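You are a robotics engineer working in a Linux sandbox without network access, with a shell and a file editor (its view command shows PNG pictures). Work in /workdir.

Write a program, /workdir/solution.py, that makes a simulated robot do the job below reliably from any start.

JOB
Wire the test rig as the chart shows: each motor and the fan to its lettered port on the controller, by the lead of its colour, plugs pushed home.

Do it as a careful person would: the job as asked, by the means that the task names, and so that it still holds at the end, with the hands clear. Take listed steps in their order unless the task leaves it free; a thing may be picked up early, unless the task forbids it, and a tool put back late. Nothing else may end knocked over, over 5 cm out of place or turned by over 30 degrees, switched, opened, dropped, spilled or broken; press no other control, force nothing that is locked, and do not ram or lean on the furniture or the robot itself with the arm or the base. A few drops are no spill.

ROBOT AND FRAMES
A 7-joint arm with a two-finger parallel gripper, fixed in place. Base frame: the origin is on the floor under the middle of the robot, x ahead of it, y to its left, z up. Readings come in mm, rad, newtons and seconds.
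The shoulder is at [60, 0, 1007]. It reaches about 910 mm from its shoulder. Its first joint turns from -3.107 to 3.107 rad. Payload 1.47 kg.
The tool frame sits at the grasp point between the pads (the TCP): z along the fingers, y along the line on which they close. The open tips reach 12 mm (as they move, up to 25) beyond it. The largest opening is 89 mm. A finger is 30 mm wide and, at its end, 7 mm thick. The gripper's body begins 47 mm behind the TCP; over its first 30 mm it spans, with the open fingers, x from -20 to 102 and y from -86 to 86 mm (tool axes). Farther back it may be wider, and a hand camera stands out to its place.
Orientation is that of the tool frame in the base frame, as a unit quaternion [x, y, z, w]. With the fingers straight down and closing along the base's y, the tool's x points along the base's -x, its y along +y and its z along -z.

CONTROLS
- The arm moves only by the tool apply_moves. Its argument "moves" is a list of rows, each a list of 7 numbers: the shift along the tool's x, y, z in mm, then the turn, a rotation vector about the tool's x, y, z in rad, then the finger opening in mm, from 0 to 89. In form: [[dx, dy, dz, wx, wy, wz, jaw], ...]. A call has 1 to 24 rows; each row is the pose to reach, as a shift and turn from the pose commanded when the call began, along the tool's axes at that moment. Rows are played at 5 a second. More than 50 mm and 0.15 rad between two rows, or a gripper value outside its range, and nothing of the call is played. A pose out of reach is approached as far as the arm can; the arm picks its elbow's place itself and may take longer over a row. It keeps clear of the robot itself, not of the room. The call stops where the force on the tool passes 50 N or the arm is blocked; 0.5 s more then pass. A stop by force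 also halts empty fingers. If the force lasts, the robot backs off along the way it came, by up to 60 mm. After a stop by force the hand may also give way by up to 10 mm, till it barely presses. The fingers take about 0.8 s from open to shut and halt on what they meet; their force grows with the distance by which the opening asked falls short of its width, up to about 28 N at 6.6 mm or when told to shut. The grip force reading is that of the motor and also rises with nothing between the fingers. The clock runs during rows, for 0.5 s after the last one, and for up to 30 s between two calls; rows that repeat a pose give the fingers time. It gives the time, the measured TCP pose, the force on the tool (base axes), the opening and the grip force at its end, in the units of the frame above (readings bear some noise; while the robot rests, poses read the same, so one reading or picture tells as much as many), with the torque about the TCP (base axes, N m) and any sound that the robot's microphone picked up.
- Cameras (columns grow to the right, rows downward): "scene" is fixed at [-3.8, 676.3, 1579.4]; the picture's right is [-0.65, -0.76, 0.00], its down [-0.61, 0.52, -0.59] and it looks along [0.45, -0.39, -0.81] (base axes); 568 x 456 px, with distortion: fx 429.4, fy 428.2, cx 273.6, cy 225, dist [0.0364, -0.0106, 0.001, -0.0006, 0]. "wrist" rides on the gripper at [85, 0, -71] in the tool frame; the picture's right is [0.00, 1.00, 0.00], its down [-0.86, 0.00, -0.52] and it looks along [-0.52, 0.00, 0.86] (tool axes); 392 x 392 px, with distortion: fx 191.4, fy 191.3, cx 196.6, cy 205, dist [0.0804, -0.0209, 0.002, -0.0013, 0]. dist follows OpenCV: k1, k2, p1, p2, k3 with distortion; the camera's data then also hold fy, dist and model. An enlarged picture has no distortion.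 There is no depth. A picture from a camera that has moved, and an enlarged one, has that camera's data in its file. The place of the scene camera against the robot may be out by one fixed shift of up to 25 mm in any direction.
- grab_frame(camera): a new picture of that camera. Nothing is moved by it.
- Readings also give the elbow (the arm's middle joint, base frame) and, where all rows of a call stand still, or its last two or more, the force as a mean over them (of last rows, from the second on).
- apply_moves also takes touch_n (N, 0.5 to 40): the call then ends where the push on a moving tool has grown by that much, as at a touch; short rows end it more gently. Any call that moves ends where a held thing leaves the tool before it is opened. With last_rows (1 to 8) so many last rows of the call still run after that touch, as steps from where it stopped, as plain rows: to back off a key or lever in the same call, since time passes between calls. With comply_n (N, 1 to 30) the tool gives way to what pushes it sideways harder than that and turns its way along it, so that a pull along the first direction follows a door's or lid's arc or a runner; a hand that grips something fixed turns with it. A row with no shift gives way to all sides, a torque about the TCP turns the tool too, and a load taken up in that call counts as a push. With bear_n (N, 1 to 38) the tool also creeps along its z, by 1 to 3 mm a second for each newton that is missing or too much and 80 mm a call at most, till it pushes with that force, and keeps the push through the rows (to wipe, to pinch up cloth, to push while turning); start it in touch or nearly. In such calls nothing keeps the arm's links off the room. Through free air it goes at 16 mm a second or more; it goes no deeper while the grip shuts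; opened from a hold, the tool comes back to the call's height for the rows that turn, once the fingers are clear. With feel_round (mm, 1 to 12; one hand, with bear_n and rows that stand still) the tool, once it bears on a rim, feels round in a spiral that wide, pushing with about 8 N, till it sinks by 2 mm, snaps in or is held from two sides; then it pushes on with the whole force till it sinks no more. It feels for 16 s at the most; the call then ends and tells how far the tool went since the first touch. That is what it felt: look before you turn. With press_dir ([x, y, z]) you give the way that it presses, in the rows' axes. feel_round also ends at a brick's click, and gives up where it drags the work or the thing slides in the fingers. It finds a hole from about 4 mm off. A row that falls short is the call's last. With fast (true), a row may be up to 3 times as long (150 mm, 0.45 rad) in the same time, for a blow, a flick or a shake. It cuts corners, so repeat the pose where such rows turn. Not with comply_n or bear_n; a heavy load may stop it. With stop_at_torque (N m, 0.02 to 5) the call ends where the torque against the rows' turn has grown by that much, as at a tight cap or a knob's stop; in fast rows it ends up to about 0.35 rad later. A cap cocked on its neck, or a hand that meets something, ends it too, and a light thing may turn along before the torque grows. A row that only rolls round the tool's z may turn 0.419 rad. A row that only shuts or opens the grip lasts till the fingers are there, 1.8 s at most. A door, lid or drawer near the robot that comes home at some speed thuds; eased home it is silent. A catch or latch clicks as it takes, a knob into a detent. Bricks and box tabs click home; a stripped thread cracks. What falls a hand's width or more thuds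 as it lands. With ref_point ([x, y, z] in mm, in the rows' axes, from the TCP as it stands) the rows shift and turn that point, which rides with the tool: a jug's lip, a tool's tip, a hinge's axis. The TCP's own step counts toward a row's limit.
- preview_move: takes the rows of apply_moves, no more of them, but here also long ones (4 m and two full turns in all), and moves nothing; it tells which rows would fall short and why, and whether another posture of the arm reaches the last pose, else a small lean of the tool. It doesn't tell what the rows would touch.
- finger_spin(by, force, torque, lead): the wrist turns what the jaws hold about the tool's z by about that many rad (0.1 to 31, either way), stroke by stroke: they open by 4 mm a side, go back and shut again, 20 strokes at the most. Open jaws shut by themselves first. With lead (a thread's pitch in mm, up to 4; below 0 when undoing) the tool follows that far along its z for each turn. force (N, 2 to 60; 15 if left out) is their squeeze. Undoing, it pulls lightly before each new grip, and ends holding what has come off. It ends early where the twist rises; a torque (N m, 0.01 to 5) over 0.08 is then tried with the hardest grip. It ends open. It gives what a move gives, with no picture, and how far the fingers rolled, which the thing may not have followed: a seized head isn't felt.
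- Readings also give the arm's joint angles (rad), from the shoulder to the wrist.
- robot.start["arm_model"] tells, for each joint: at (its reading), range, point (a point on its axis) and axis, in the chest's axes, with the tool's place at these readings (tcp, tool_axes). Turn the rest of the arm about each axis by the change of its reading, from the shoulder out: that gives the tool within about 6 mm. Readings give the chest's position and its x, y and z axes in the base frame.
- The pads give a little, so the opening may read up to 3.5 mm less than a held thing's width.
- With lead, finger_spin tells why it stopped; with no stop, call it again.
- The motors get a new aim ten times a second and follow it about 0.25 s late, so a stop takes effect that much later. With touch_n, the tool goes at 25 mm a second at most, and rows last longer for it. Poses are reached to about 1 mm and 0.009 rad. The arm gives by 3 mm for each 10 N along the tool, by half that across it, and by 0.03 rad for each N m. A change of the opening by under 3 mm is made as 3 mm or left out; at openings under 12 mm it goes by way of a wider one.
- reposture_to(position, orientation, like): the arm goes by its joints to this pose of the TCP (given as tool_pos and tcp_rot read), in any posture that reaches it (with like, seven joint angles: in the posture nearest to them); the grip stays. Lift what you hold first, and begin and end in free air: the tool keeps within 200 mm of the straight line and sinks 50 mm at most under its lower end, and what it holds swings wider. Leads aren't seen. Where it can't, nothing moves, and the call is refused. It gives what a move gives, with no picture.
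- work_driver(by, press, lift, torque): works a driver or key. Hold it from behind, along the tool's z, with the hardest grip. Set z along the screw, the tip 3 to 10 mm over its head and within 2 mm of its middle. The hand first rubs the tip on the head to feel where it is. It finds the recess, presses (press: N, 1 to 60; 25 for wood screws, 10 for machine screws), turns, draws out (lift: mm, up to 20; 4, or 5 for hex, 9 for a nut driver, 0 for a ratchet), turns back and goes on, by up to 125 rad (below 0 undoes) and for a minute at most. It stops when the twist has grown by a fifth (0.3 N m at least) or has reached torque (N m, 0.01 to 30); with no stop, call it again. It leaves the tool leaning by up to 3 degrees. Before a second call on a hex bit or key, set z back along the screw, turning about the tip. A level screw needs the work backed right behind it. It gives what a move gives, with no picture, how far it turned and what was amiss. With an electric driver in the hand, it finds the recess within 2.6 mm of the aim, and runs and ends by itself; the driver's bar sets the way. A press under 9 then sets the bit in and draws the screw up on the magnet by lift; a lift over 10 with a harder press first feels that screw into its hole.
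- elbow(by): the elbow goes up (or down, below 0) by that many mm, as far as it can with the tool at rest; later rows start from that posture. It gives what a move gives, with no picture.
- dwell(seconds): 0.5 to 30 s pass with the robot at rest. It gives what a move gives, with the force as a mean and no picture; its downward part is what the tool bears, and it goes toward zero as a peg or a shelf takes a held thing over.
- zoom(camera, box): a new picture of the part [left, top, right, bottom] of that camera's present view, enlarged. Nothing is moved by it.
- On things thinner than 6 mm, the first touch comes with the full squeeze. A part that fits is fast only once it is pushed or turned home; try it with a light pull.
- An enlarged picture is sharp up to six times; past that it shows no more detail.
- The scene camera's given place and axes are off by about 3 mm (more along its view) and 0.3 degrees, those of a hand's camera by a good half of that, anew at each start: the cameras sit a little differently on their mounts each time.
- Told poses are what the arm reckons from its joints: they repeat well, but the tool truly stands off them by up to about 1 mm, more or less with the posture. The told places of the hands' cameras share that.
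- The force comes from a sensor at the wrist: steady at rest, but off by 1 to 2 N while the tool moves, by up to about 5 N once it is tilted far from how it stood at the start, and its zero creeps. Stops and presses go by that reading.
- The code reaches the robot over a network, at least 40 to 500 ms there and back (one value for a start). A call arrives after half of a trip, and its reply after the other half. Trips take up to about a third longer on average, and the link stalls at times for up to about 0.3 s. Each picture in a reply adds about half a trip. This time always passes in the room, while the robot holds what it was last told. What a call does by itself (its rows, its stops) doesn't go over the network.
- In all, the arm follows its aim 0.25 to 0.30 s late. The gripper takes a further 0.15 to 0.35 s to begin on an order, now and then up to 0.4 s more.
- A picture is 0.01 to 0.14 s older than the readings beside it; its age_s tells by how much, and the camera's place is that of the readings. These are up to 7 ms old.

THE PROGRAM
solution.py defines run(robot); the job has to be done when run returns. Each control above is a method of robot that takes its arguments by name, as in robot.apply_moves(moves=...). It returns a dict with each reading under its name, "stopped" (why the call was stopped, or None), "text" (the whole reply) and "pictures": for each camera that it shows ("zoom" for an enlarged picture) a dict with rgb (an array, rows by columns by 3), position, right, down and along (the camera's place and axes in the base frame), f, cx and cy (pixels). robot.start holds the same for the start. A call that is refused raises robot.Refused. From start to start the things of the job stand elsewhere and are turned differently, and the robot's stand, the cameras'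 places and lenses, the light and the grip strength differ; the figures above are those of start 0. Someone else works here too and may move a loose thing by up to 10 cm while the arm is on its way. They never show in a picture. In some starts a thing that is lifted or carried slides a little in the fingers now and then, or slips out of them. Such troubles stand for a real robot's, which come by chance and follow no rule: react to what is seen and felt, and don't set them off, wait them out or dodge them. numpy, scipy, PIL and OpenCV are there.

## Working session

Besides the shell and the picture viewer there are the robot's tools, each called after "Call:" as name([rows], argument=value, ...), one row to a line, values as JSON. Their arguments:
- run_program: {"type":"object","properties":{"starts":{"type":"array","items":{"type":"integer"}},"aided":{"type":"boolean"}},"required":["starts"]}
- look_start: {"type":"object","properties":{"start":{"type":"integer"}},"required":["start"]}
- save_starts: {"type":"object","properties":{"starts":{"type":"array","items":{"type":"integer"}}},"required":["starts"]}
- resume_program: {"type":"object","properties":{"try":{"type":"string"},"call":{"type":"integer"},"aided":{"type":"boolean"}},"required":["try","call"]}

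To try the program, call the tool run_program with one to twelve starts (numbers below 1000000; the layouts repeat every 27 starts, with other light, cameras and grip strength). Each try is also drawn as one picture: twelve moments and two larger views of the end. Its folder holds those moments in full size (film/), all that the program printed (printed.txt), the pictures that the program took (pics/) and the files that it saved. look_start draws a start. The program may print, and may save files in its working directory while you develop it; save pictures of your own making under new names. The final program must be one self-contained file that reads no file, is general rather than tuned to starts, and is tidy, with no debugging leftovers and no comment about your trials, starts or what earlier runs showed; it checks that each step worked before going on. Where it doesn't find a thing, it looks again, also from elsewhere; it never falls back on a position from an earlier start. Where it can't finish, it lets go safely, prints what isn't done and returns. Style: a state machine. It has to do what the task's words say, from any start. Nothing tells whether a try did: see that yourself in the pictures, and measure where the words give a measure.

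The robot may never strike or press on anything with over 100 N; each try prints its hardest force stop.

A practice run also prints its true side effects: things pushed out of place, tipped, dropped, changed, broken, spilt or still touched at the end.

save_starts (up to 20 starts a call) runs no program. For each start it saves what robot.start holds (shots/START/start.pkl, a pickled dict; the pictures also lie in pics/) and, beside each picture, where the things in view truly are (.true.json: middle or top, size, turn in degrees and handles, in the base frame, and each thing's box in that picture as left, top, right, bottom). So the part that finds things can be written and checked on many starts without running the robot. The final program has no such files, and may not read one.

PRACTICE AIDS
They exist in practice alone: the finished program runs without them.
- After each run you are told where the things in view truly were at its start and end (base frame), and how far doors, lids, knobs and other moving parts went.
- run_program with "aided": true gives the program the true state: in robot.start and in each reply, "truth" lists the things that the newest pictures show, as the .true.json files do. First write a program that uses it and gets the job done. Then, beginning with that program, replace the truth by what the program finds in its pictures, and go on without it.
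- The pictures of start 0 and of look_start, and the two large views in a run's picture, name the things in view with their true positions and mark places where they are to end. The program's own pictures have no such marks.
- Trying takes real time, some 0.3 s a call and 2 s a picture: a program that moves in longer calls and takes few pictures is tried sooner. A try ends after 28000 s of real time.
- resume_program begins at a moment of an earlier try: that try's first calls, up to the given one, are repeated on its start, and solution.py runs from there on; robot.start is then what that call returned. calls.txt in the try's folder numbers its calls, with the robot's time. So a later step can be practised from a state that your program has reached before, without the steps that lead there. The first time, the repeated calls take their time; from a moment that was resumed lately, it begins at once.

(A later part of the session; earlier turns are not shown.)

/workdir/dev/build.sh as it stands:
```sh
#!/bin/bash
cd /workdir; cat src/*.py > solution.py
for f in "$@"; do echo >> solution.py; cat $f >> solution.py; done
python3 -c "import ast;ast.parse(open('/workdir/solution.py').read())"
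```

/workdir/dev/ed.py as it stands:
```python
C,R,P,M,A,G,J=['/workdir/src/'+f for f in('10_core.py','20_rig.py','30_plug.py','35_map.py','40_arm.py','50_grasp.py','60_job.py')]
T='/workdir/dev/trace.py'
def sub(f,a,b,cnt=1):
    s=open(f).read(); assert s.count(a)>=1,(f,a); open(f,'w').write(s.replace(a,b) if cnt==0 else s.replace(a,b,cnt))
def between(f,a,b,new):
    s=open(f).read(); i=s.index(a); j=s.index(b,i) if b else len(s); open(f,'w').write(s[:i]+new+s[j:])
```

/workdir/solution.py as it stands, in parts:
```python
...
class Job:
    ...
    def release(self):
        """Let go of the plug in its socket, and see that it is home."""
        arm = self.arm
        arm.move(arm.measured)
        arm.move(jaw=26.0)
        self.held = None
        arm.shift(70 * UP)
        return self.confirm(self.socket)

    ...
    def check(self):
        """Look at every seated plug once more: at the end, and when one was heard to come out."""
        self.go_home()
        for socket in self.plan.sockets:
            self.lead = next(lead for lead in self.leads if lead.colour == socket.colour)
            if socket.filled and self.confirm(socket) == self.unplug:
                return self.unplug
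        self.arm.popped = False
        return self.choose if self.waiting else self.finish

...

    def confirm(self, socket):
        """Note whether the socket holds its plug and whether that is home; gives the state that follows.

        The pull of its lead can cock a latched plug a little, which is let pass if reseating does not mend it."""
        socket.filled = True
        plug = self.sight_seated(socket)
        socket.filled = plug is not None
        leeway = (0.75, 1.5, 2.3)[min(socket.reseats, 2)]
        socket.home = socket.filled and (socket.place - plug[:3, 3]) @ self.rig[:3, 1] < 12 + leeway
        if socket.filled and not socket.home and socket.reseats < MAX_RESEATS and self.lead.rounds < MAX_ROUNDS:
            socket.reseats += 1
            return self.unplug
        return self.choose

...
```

View /workdir/v/a.png

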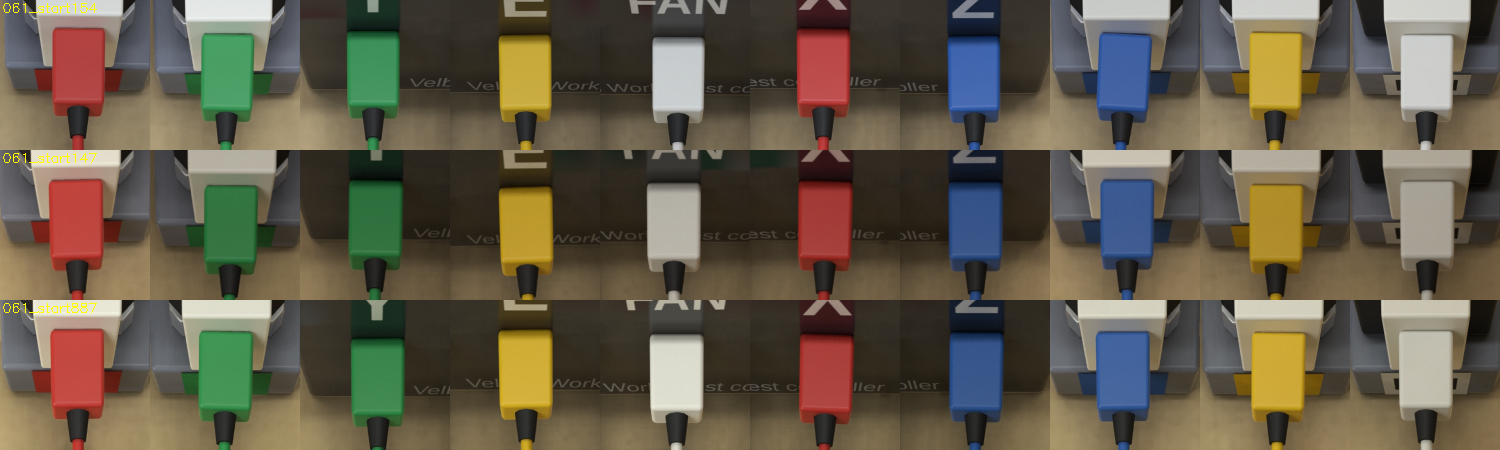

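```bash
cd /workdir; dev/show.sh 061_start151 625 742 150 | grep -E 'PUSH|seat|!!|^[0-9]'; sed -n 75,212p src/10_core.py
```

```text
627 INSERT white
 PUSH HIT True white socket [365.2 0.2 40.4] aim 0.5 err [ 0.2 -0.1 -0.6] F [ -1. -12. 0.] [(5, 7.3), (7, 5.5), (9, 5.1), (12, 4.4), (14, 3.9), (12, 0
639 RELEASE white
 fit062 seat 0.90 (364.7 -12.9 40.5 h90 u-0 r-0) moved [1.4 0.5 0.1] intool [89.6 -1.1 90.2] pitch 21.7 roll 0.1
645 UNPLUG white
 fit063 seat 0.90 (364.6 -13.2 40.5 h90 u-0 r-0) moved [1.1 0.5 0.1] intool [88.7 -2.5 92.5] pitch 22.2 roll -0.0
 !! 660.5 None ['heard: pop']
662 INSERT white
 PUSH HIT True white socket [365.2 0.2 40.4] aim 0.5 felt err [ 0.4 -0.2 -1.8] F [ -1. -10. 0.] [(9, 10.5), (1, 4.2), (1, 4.9), (4, 4.8), (7, 4.8), (1
677 RELEASE white
 fit066 seat 0.91 (364.9 -13.6 40.3 h90 u-0 r0) moved [ 0.7 0.3 -0.1] intool [89.2 -1.3 91.8] pitch 22.1 roll 0.0
682 UNPLUG white
 fit067 seat 0.90 (364.6 -13.4 40.2 h90 u-0 r0) moved [ 0.9 0.6 -0.2] intool [89.2 -1.4 90.4] pitch 21.9 roll 0.1
 !! 697.7 None ['heard: pop']
699 INSERT white
 PUSH HIT True white socket [365.2 0.2 40.4] aim 0.5 felt err [ 0.1 -0.3 -1.4] F [ -1. -10. 1.] [(8, 10.5), (0, 3.8), (1, 4.6), (5, 4.6), (7, 4.5), (1
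713 RELEASE white
 fit070 seat 0.90 (364.6 -13.4 40.3 h90 u-0 r0) moved [ 0.9 0.5 -0.1] intool [90.5 -2.3 92.5] pitch 22.0 roll -0.1
718 CHOOSE white
718 CHECK white
 fit071 seat 0.97 (-274.1 -11.4 40.0 h91 u0 r-0) moved [ 2.4 -0.1 0.5] intool [ 96.7 -2.3 115.9] pitch 14.1 roll -0.3
 fit072 seat 0.97 (-189.3 -11.5 40.4 h90 u0 r0) moved [ 2.9 -0.1 0.4] intool [ 95.9 -1.5 145.4] pitch 12.0 roll 0.1
 fit073 seat 0.95 (-79.5 -12.0 40.3 h90 u0 r-0) moved [ 3. -0.4 0.4] intool [ 96.8 -1.1 115.4] pitch 13.5 roll 0.1
 fit074 seat 0.94 (-39.6 -12.0 40.3 h90 u0 r-0) moved [ 2.7 -0.1 0.4] intool [92.8 -1.7 97.6] pitch 16.8 roll -0.3
 fit075 seat 0.91 (-0.0 -12.2 40.6 h90 u-0 r-0) moved [ 2.7 -0.1 0.6] intool [90.1 -1.2 91.5] pitch 22.0 roll -0.0
 fit076 seat 0.86 (39.9 -12.2 40.3 h90 u-0 r0) moved [ 2.5 -0. 0.5] intool [91.1 -1.3 92.3] pitch 22.0 roll 0.3
 fit077 seat 0.87 (79.3 -12.2 40.4 h88 u-0 r-0) moved [2.4 0.6 0.5] intool [90.2 -3.5 92.3] pitch 22.1 roll 0.5
 fit078 seat 1.00 (189.7 -12.0 40.8 h90 u-0 r0) moved [2.6 0.3 0.6] intool [90.2 -0.3 91.6] pitch 22.3 roll 0.1
 fit079 seat 1.00 (274.9 -11.5 40.7 h90 u-0 r0) moved [2.6 0.3 0.7] intool [91.5 -2.6 91.5] pitch 21.9 roll 0.0
 fit080 seat 0.90 (365.2 -12.0 41.2 h90 u-0 r-0) moved [ 2.3 -0. 0.8] intool [89.7 -1.2 92.3] pitch 22.0 roll -0.0
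740 FINISH white


def unit(vector):
    vector = np.asarray(vector, float)
    return vector / np.maximum(np.linalg.norm(vector, axis=-1, keepdims=True), 1e-9)


def wrap(angle):
    return (angle + np.pi) % (2 * np.pi) - np.pi


def bearing(vector):
    return float(np.arctan2(vector[1], vector[0]))


def level(angle):
    return np.array([np.cos(angle), np.sin(angle), 0.0])


def corners(box):
    return np.array(list(itertools.product(box[0:2], box[2:4], box[4:6])), float)


def box_distance(points, boxes):
    """Signed distance of each point from the nearest of the boxes (x0, x1, y0, y1, z0, z1)."""
    boxes = np.asarray(boxes, float)
    points = np.asarray(points, float)[..., None, :]
    gap = np.maximum(boxes[:, 0::2] - points, points - boxes[:, 1::2])
    outside = np.linalg.norm(np.maximum(gap, 0), axis=-1)
    return (outside + np.minimum(gap.max(-1), 0)).min(-1)


def device_boxes(x, fan=False):
    """Base, socket housing and body of a motor or of the fan."""
    boxes = [(x - 29, x + 29, -1, 66, 0, 20), (x - 14, x + 14, 0, 12, 20, 52)]
    if fan:
        return boxes + [(x - 27, x + 27, 12, 48, 20, 80)]
    return boxes + [(x - 21, x + 21, 12, 54, 20, 62), (x - 8, x + 8, 25, 41, 62, 86)]


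def rig_boxes():
    boxes = [CONTROLLER, (-130, 130, 24, 46, 0, 5)]
    for x in DEVICE_XS:
        boxes += device_boxes(x, fan=x == DEVICE_XS[-1])
    return boxes


# ---------------------------------------------------------------- pictures

class View:
    """A picture with the camera that took it."""

    def __init__(self, picture):
        self.rgb = np.asarray(picture["rgb"], np.float32)
        axes = np.column_stack([picture[key] for key in ("right", "down", "along")])
        self.pose = make_pose(Rotation.from_matrix(axes).as_matrix(), picture["position"])
        self.focal = np.array([picture["f"], picture.get("fy", picture["f"])], float)
        self.centre = np.array([picture["cx"], picture["cy"]], float)
        dist = picture.get("dist")
        self.dist = np.zeros(5) if dist is None else np.asarray(dist, float)
        self.shape = self.rgb.shape[:2]
        self.hidden = np.zeros(self.shape, bool)

    @property
    def origin(self):
        return self.pose[:3, 3]

    def project(self, points):
        local = (np.asarray(points, float) - self.origin) @ self.pose[:3, :3]
        flat = local[..., :2] / np.maximum(local[..., 2:], 1.0)
        if self.dist.any():
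            k1, k2, p1, p2, k3 = self.dist
            x, y = flat[..., 0], flat[..., 1]
            r2 = np.minimum(x * x + y * y, 2.5)
            gain = 1 + r2 * (k1 + r2 * (k2 + r2 * k3))
            flat = np.stack([x * gain + 2 * p1 * x * y + p2 * (r2 + 2 * x * x),
                             y * gain + p1 * (r2 + 2 * y * y) + 2 * p2 * x * y], -1)
        return flat * self.focal + self.centre

    def inside(self, pixels, margin=0):
        limit = np.array(self.shape[::-1]) - 1 - margin
        return np.all((pixels >= margin) & (pixels <= limit), -1)

    def outline(self, points):
        """Mask of the convex hull of the points."""
        mask = np.zeros(self.shape, np.uint8)
        pixels = np.clip(self.project(points), -4000, 4000)
        cv2.fillConvexPoly(mask, cv2.convexHull(np.round(pixels * 16).astype(np.int32)), 1, shift=4)
        return mask.astype(bool)

    def outline_boxes(self, pose, boxes):
        return np.any([self.outline(apply(pose, corners(box))) for box in boxes], 0)

    def rectify(self, frame, xs, ys, shadow=False):
        """Colours on the xy plane of a frame (rows follow ys), and where they were in sight."""
        grid = np.stack([*np.meshgrid(xs, ys), np.zeros((len(ys), len(xs)))], -1)
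        pixels = self.project(apply(frame, grid)).astype(np.float32)
        colours = cv2.remap(self.rgb, pixels, None, cv2.INTER_LINEAR, borderMode=cv2.BORDER_REPLICATE)
        hidden = cv2.remap((self.hidden | shadow).astype(np.uint8), pixels, None, cv2.INTER_NEAREST)
        return colours, self.inside(pixels) & (hidden == 0)


def log_colour(rgb):
    """Log chroma (red/green, blue/green) and log brightness."""
    logs = np.log(np.asarray(rgb, np.float32) + 8)
    red, green, blue = logs[..., 0], logs[..., 1], logs[..., 2]
    return np.stack([red - green, blue - green, (red + green + blue) / 3], -1)


def bench_colour(rgb):
    """Log colour of the wooden bench: the middle of the brighter tan pixels."""
    logs = log_colour(rgb).reshape(-1, 3)
    tan = logs[(abs(logs[:, 0] - 0.17) < 0.15) & (abs(logs[:, 1] + 0.38) < 0.18)]
    if len(tan) < 50:
        return np.median(logs, 0)
    return np.median(tan[tan[:, 2] >= np.percentile(tan[:, 2], 40)], 0)


def disc(radius):
    return cv2.getStructuringElement(cv2.MORPH_ELLIPSE, (2 * radius + 1,) * 2)


def ramp(value, low, high):
    return np.clip((value - low) / (high - low), 0, 1)


def tint(colour, name):
    """How far log colours, taken against the bench, look like the named one (0 to 1)."""
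    if name == "black":
        return ramp(colour[..., 2], -0.55, -0.9) * ramp(np.linalg.norm(colour[..., :2], axis=-1), 0.6, 0.45)
    hue = np.array(CHROMA[name])
    share = colour[..., :2] @ hue / (hue @ hue)
    stray = abs(colour[..., :2] @ [hue[1], -hue[0]]) / (hue @ hue)
    if name == "white":
        return (ramp(share, 0.3, 0.6) * ramp(share, 2.0, 1.6) * ramp(stray, 0.75, 0.5)
                * ramp(colour[..., 2], -0.45, -0.2))
    lowest = 0.55 if name == "blue" else 0.3
    return ramp(share, lowest, lowest + 0.2) * ramp(stray / np.maximum(share, 0.3), 0.55, 0.35)
```

```bash
cd /workdir; cat src/20_rig.py src/30_plug.py
```

```text
# ---------------------------------------------------------------- the rig

@dataclass
class Socket:
    """A socket on the controller or on a device; place is the middle of its mouth."""
    place: np.ndarray
    square: bool
    on_controller: bool
    colour: str = ""
    filled: bool = False
    home: bool = False
    reseats: int = 0


def rig_pose(x, y, heading, z=BENCH_Z):
    """Pose of a rig whose sockets are entered along the heading."""
    return make_pose(turn(UP * (heading - np.pi / 2)), (x, y, z))


def face_frame(rig, point):
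    """Axes at a point of the rig's front: x to the right, y up."""
    return make_pose(np.column_stack([rig[:3, 0], UP, -rig[:3, 1]]), point)


def find_rig(view):
    """Rough pose of the rig from one picture, and how well it fits (1 at best)."""
    colour = log_colour(cv2.GaussianBlur(view.rgb, (0, 0), 0.7)) - bench_colour(view.rgb)
    dark = ramp(colour[..., 2], -0.1, -0.3) * ramp(colour[..., 1], 0.02, 0.16) * ~view.hidden
    foreign = np.maximum(ramp(colour[..., 1], 0.08, 0.18), ramp(colour[..., 2], -0.55, -0.9)) * ~view.hidden
    devices = rig_boxes()[2:]

    def misfit(guess):
        pose = rig_pose(guess[0], guess[1], guess[2] / 200)
        box = view.outline_boxes(pose, [CONTROLLER])
        rest = view.outline_boxes(pose, devices) & ~box
        rim = view.outline_boxes(pose, [(-320, 406, -14, 84, 0, 60), (-122, 122, -14, 84, 0, 76)])
        rim &= ~(box | rest)
        parts = (dark[box & ~view.hidden], foreign[rest & ~view.hidden], 1 - foreign[rim & ~view.hidden])
        if min(len(part) for part in parts) < 150:
            return 0.0
        return -np.prod([part.mean() for part in parts]) ** (1 / 3)

    step = 5.0
    xs, ys = np.arange(-500, 1100, step), np.arange(-1000, 1000, step)
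    grid = np.stack([*np.meshgrid(xs, ys), np.full((len(ys), len(xs)), BENCH_Z + 62)], -1)
    pixels = view.project(grid).astype(np.float32)
    top_dark, top_foreign = (cv2.remap(layer.astype(np.float32), pixels, None, cv2.INTER_LINEAR)
                             for layer in (dark, foreign))
    offsets = np.stack([*np.meshgrid(*[np.arange(-80, 81) * step] * 2), np.zeros((161, 161))], -1)
    guesses = []
    for heading in np.radians(np.arange(-120, 121, 4)):
        x, y, _ = np.moveaxis(apply(inverse(rig_pose(0, 0, heading, 0)), offsets), -1, 0)
        row = abs(y - 35) < 25
        masks = (row & (abs(x) < 100), row & (abs(x[..., None] - DEVICE_XS).min(-1) < 20),
                 (abs(abs(y - 35) - 100) < 15) & (abs(x - 40) < 330))
        box, rest, rim = (cv2.filter2D(layer, -1, (mask / mask.sum()).astype(np.float32))
                          for layer, mask in zip((top_dark, top_foreign, top_foreign), masks))
        ahead = grid[..., :2] @ level(heading)[:2]
        score = box * rest * (1 - rim) * ((ahead > 340) & (np.linalg.norm(grid[..., :2], axis=-1) < 850))
        best = np.unravel_index(np.argmax(score), score.shape)
        guesses.append((score[best], xs[best[1]], ys[best[0]], heading * 200))
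    fits = []
    for _, *guess in sorted(guesses, reverse=True)[:4]:
        simplex = np.array(guess) + np.vstack([np.zeros(3), np.eye(3) * 15])
        fits.append(optimize.minimize(misfit, guess, method="Nelder-Mead", options={
            "initial_simplex": simplex, "xatol": 0.5, "fatol": 1e-3, "maxfev": 120}))
    fit = min(fits, key=lambda result: result.fun)
    return rig_pose(fit.x[0], fit.x[1], fit.x[2] / 200), -fit.fun


def match_socket(view, rig, socket, search):
    """Where a socket's mouth shows on the plane of the rig's front, and how well it matches."""
    step = 0.2
    half = np.array([4.6, 4.6] if socket.square else [7.5, 3.9])
    frame = face_frame(rig, socket.place)
    model_xs, model_ys = (np.arange(-count, count + 1) * step for count in ((half + 2.5) / step).astype(int))
    xs, ys = (np.arange(-count, count + 1) * step for count in ((half + 2.5 + search) / step).astype(int))
    colours, seen = view.rectify(frame, xs, ys)
    shade = np.sqrt(colours.mean(-1))
    shade[~seen] = np.median(shade)
    beyond = np.maximum(abs(model_xs) - half[0], abs(model_ys[:, None]) - half[1])
    tones = (0.0, 1.0, 0.25) if socket.on_controller else (0.0, 0.6, 1.0)
    model = np.select([beyond < -0.85, beyond < 0], tones[:2], tones[2]).astype(np.float32)
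    scales = np.linalg.norm(view.project(apply(frame, np.eye(3)[:2])) - view.project(socket.place), axis=1)
    blur = 0.7 / scales / step
    model = cv2.GaussianBlur(model, (0, 0), blur[0], sigmaY=blur[1], borderType=cv2.BORDER_REPLICATE)
    scores = cv2.matchTemplate(shade, model, cv2.TM_CCOEFF_NORMED)
    peak = np.array(np.unravel_index(np.argmax(scores), scores.shape))
    weights = np.maximum(scores - scores.max() + 0.05, 0)
    weights[np.linalg.norm(np.indices(scores.shape) - peak[:, None, None], axis=0) > 1.5 / step] = 0
    row, column = (ndimage.center_of_mass(weights) - (np.array(scores.shape) - 1) / 2) * step
    return apply(frame, [column, row, 0]), float(scores.max())


def read_sign(view, rig, socket):
    """Shape of the lettering that names a socket, and the log colour that it is printed on."""
    span, heights = (18, (12, 32)) if socket.on_controller else (16, (-39, -22.5))
    colours, _ = view.rectify(face_frame(rig, socket.place),
                              np.arange(-span, span, 0.25), np.arange(*heights, 0.25))
    ground = np.median(log_colour(colours).reshape(-1, 3), 0)
    shade = colours.mean(-1)
    ink = shade - np.median(np.hstack([shade[:, :8], shade[:, -8:]]), 1, keepdims=True)
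    ink = cv2.GaussianBlur(np.maximum(ink * np.sign(ink.sum()), 0), (0, 0), 1.0)
    ink = ramp(ink / np.percentile(ink, 96), 0.35, 0.65)
    middle = np.array(ndimage.center_of_mass(ink))
    spread = np.sqrt((ink * (np.indices(ink.shape) - middle[:, None, None]) ** 2).sum((1, 2)) / ink.sum())
    samples = np.array(np.meshgrid(*[np.linspace(-2.2, 2.2, 28)] * 2, indexing="ij"))
    shape = ndimage.map_coordinates(ink, middle[:, None, None] + samples * spread[:, None, None], order=1)
    shape = ndimage.gaussian_filter(shape, 1.0)
    return unit((shape - shape.mean()).ravel()), ground


def aligned(rig, sockets):
    """The rig's pose, set right by the places of its sockets."""
    xs, ys, _ = apply(inverse(rig), [socket.place for socket in sockets]).T
    slope, offset = np.polyfit(xs, ys, 1)
    shifts = xs[[socket.on_controller for socket in sockets]] - PORT_XS
    if abs(ys - slope * xs - offset).max() > 5 or np.ptp(shifts) > 4:
        raise Setback("the sockets are not in a row")
    return rig @ make_pose(turn(UP * np.arctan(slope)), (shifts.mean(), offset + slope * shifts.mean(), 0))


def read_rig(rig, views):
    """The rig's true pose and its sockets, each with the colour of the lead that belongs in it."""
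    sockets, sources = [], []
    for x in DEVICE_XS + PORT_XS:
        place = apply(rig, [x, 0, SOCKET_HEIGHT])
        view = min(views, key=lambda candidate: abs((candidate.origin - place) @ rig[:3, 0]))
        kinds = [Socket(place, square, x in PORT_XS) for square in (False, True)]
        (spot, score), socket = max(((match_socket(view, rig, kind, (12, 16)), kind) for kind in kinds),
                                    key=lambda pair: pair[0][1])
        if score < 0.55:
            raise Setback("a socket was not seen")
        ray = spot - view.origin
        socket.place = spot + ray * (BENCH_Z + SOCKET_HEIGHT - spot[2]) / ray[2]
        sockets.append(socket)
        sources.append(view)
    rig = aligned(rig, sockets)
    shapes, grounds = map(np.array, zip(*(read_sign(view, rig, socket) for view, socket in zip(sources, sockets))))
    likeness = shapes[:5] @ shapes[5:].T
    pairings = sorted((likeness[range(5), ports].sum(), ports) for ports in itertools.permutations(range(5))
                      if all(device.square == sockets[5 + port].square for device, port in zip(sockets, ports)))
    if len(pairings) < 2 or pairings[-1][0] - pairings[-2][0] < 0.25:
        raise Setback("the lettering was not read")
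    hues = grounds[:5, :2] - [bench_colour(view.rgb)[:2] for view in sources[:5]]
    colours = optimize.linear_sum_assignment(((hues[:, None] - list(CHROMA.values())) ** 2).sum(-1))[1]
    for device, port, colour in zip(sockets, pairings[-1][1], colours):
        device.colour = sockets[5 + port].colour = list(CHROMA)[colour]
    return rig, sockets


# ---------------------------------------------------------------- fitting outlines

@dataclass
class Part:
    """A convex piece of a thing: the hull of the vertices, grown by the radius."""
    vertices: np.ndarray
    radius: float = 0.0
    colour: str = ""

    @property
    def box(self):
        return np.column_stack([self.vertices.min(0) - self.radius, self.vertices.max(0) + self.radius]).ravel()

    def contour(self, eye):
        """Points along the outline as seen from the eye, the outward direction at each, and its weight."""
        middle = self.vertices.mean(0)
        sight = unit(middle - eye)
        rays = self.vertices - eye
        flat = rays @ linalg.null_space(sight[None]) / (rays @ sight)[:, None]
        ring = self.vertices[cv2.convexHull(flat.astype(np.float32) * 1000, returnPoints=False).ravel()]
        samples = []
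        for start, end in zip(ring, np.roll(ring, 1, axis=0)):
            normal = np.cross(end - start, unit(start - eye))
            count = int(np.linalg.norm(normal) / 0.8)
            normal = unit(normal) * np.sign(normal @ (start - middle))
            if count > 2:
                points = np.linspace(start, end, count + 1)[1:-1] + normal * self.radius
                samples += [[*point, *normal, count ** -0.5] for point in points]
        return np.reshape(samples, (-1, 7))


def plug_parts(colour, square):
    tip, wide, high = (22, 3.15, 3.15) if square else (21, 6, 2.5)
    shoulder = corners((tip - 1, tip - 1, -wide, wide, -high, high))
    return [Part(corners((-10.8, 10.8, -7.8, 7.8, -4.8, 4.8)), 1.2, colour),
            Part(corners((12, tip - 1, -wide, wide, -high, high))),
            Part(np.vstack([shoulder, corners((tip, tip, 1 - wide, wide - 1, 1 - high, high - 1))]))]


def finger_parts(opening):
    parts = []
    for side, (inner, outer, length, tip) in itertools.product((-1, 1), ((0, 2, 15, 23), (2, 7, 16, 24))):
        span = side * (opening / 2 + np.array([inner, outer]))
        rounded = [corners((-length + cut, length - cut, *span, -14, tip - 1 + cut)) for cut in (0, 1)]
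        parts.append(Part(np.vstack(rounded), 0, "black"))
    return parts


class Outline:
    """Fits the outline of a thing to a picture.

    Screens are boxes in the thing's axes that hide what is behind them. Masked pixels are left out,
    and so are those of a lead of another bright colour, which may cross in front."""

    step = 0.1

    def __init__(self, view, parts, screens=(), mask=False):
        self.view, self.parts, self.screens = view, parts, list(screens)
        smooth, bench = cv2.GaussianBlur(view.rgb, (0, 0), 0.8), bench_colour(view.rgb)
        self.colour = log_colour(smooth) - bench
        self.shades = np.sqrt((smooth + 4) / np.exp(bench[2]))
        self.covers = {part.colour: tint(self.colour, part.colour).astype(np.float32) for part in parts if part.colour}
        foreign = np.any([tint(self.colour, name) > 0.9 for name in CHROMA if name not in ("white", *self.covers)], 0)
        self.mask = cv2.dilate(cv2.morphologyEx(foreign.astype(np.uint8), cv2.MORPH_OPEN, disc(3)), disc(5)) | mask

    def profiles(self, pose, reach, blur):
        """For points on the outline: how a change of pose moves each along its normal, its weight,
        the contrast along that normal, and how far the part's colour ends there."""
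        eye = apply(inverse(pose), self.view.origin)
        places = np.arange(-round(reach / self.step), round(reach / self.step) + 1) * self.step
        found = []
        for part in self.parts:
            samples = part.contour(eye)
            sight = samples[:, None, :3] + unit(eye - samples[:, :3])[:, None] * np.geomspace(0.3, 30, 14)[:, None]
            others = self.screens + [other.box for other in self.parts if other is not part]
            samples = samples[box_distance(sight, others).min(1, initial=1) > 0]
            points, normals = samples[:, :3], samples[:, 3:6]
            if not len(points):
                continue
            pixels = self.view.project(apply(pose, points[:, None] + places[:, None] * normals[:, None]))
            pixels = pixels.astype(np.float32)
            shades = cv2.remap(self.shades, pixels, None, cv2.INTER_LINEAR)
            slope = ndimage.gaussian_filter1d(shades, blur / self.step, axis=1, order=1, mode="nearest")
            contrast = np.linalg.norm(slope, axis=-1) * max(blur, 0.25) / self.step * 2.5
            ending = np.full(contrast.shape, 0.5)
            if part.colour:
                covered = cv2.remap(self.covers[part.colour], pixels, None, cv2.INTER_LINEAR)
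                ending = ndimage.correlate1d(covered, np.repeat([1, 0, -1], (6, 7, 6)) / 6, mode="nearest")
            masked = cv2.remap(self.mask, pixels, None, cv2.INTER_NEAREST) > 0
            weights = samples[:, 6] * np.where(masked[:, len(places) // 2], 0.1, 1)
            contrast *= self.view.inside(pixels, 4 + 3 * blur) & ~masked
            found.append((np.hstack([normals, np.cross(points, normals)]), weights, contrast, ending))
        return places, *map(np.concatenate, zip(*found))

    def search(self, pose, reach, turns):
        """The best of the pose's turned variants, shifted across the line of sight by up to reach."""
        results = []
        for vector in turns:
            variant = pose @ make_pose(turn(vector))
            places, slopes, weights, contrast, ending = self.profiles(variant, 1.5 * reach + 1, 0.3)
            busy = np.tanh(ndimage.uniform_filter1d(contrast, 25) / 0.12)
            strength = np.tanh(contrast / 0.12) * (1 + ending) - 0.7 * busy
            across = linalg.null_space(apply(inverse(variant), self.view.origin)[None]).T
            shifts = np.array(list(itertools.product(np.arange(-reach, reach + 0.1, 0.25), repeat=2))) @ across
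            columns = np.round((shifts @ slopes[:, :3].T - places[0]) / self.step).astype(int)
            scores = strength[np.arange(len(weights)), columns] @ weights / weights.sum()
            scores -= 0.03 * np.linalg.norm(shifts, axis=1) / reach + 0.1 * np.linalg.norm(vector)
            results.append((scores.max(), variant @ make_pose(position=shifts[np.argmax(scores)])))
        return max(results, key=lambda result: result[0])[1]

    def refine(self, pose, spread):
        """The pose drawn onto the nearest edges, and the share of the outline that has one.

        spread tells how far it may be off along and about its own axes."""
        stiffness = np.diag(1 / np.square(spread))
        start, change = pose, np.zeros(6)
        for reach in (0.9, 0.7, 0.5, 0.4, 0.35):
            places, slopes, weights, contrast, ending = self.profiles(pose, reach + 1, 0.1)
            best = np.argmax(contrast * (1.2 + ending) * np.exp(-0.5 * (places / reach) ** 2), axis=1)
            peak = contrast[np.arange(len(best)), best]
            bump = np.maximum(contrast - 0.6 * peak[:, None], 0) * (abs(places - places[best, None]) < 0.45) + 1e-9
            offsets, sure = bump @ places / bump.sum(1), ramp(peak, 0.03, 0.12)
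            update = np.zeros(6)
            for tolerance in np.geomspace(reach, reach / 3, 4):
                trust = weights * sure / (1 + ((offsets - slopes @ update) / tolerance) ** 2) / 0.2 ** 2
                update = np.linalg.solve(slopes.T * trust @ slopes + stiffness,
                                         slopes.T * trust @ offsets - stiffness @ change)
            change += update
            pose = start @ make_pose(turn(change[3:]), change[:3])
        return pose, np.average(sure * (abs(offsets - slopes @ update) < 0.25), weights=weights)

    def shows_colour(self, pose):
        """Whether much of the first part is nearer to its own colour than to that of any other lead."""
        chroma = self.colour[self.view.outline(apply(pose, self.parts[0].vertices)) & (self.mask == 0)][:, :2]
        nearest = np.linalg.norm(chroma[:, None] - 0.8 * np.array(list(CHROMA.values())), axis=-1).argmin(1)
        return np.sum(nearest == list(CHROMA).index(self.parts[0].colour)) > 0.35 * len(chroma)

    def fit_plug(self, pose, reach, swings, spread):
        """Pose of a plug near the given one, and how well it matches.

        swings are the turns to try, in order, as (axis, degrees either way)."""
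        for axis, swing in swings:
            angles = np.radians(np.arange(-swing, swing + 1, 3 if axis else 6))
            pose = self.search(pose, reach, np.outer(angles, np.eye(3)[axis]))
            reach = min(reach, 3)
        pose, match = self.refine(pose, spread)
        return pose, match * self.shows_colour(pose)

    def find_plug(self, guesses, reach, swings, spread):
        """The best fit that any of the guesses leads to, or None; each is a pose and its handicap."""
        best, best_match = None, 0.63
        for guess, handicap in guesses:
            if best_match + handicap < 0.88:
                pose, match = self.fit_plug(guess, reach, swings, spread)
                if match - handicap > best_match:
                    best, best_match = pose, match - handicap
        return best
```

```bash
cd /workdir; python3 - <<'E'
exec(open('/workdir/dev/ed.py').read())
sub(J,'leeway = (0.75, 1.5, 2.3)[min(socket.reseats, 2)]','leeway = (leeway, 1.5, 2.3)[min(socket.reseats, 2)]')
sub(J,'def confirm(self, socket):','def confirm(self, socket, leeway):')
sub(J,'''Note whether the socket holds its plug and whether that is home; gives the state that follows.''','''Note whether the socket holds its plug and whether that is home, to leeway mm; gives the next state.''')
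sub(J,'return self.confirm(self.socket)','return self.confirm(self.socket, 1.5)')
sub(J,'self.confirm(socket) == self.unplug','self.confirm(socket, 0.75) == self.unplug')
E
awk 'length>120' src/*.py; dev/build.sh; rm -rf /tmp/src_v62; cp -r src /tmp/src_v62; cp solution.py /tmp/final_b.py; python3 -m pyflakes solution.py 2>&1 | head; grep -nE 'open\(|pickle|log\(|imwrite|truth|print\(' solution.py; grep -niE '#.*(start [0-9]|trial|run [0-9]|layout|debug)' solution.py; grep -n "def confirm" -A15 solution.py; md5sum solution.py
```

```text
python3.13: No module named pyflakes
179:    logs = np.log(np.asarray(rgb, np.float32) + 8)
1458:            print("Not done:", ", ".join(undone) or "the rig was not found")
1784:            print(f"Setback in {state.__name__}: {trouble}")
1686:    def confirm(self, socket, leeway):
1687-        """Note whether the socket holds its plug and whether that is home, to leeway mm; gives the next state.
1688-
1689-        The pull of its lead can cock a latched plug a little, which is let pass if reseating does not mend it."""
1690-        socket.filled = True
1691-        plug = self.sight_seated(socket)
1692-        socket.filled = plug is not None
1693-        leeway = (leeway, 1.5, 2.3)[min(socket.reseats, 2)]
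1694-        socket.home = socket.filled and (socket.place - plug[:3, 3]) @ self.rig[:3, 1] < 12 + leeway
1695-        if socket.filled and not socket.home and socket.reseats < MAX_RESEATS and self.lead.rounds < MAX_ROUNDS:
1696-            socket.reseats += 1
1697-            return self.unplug
1698-        return self.choose
1699-
1700-    # ------------------------------------------------------------ feeling
1701-
57829a19d8d72a6826af0f65b447b0a0  solution.py
```

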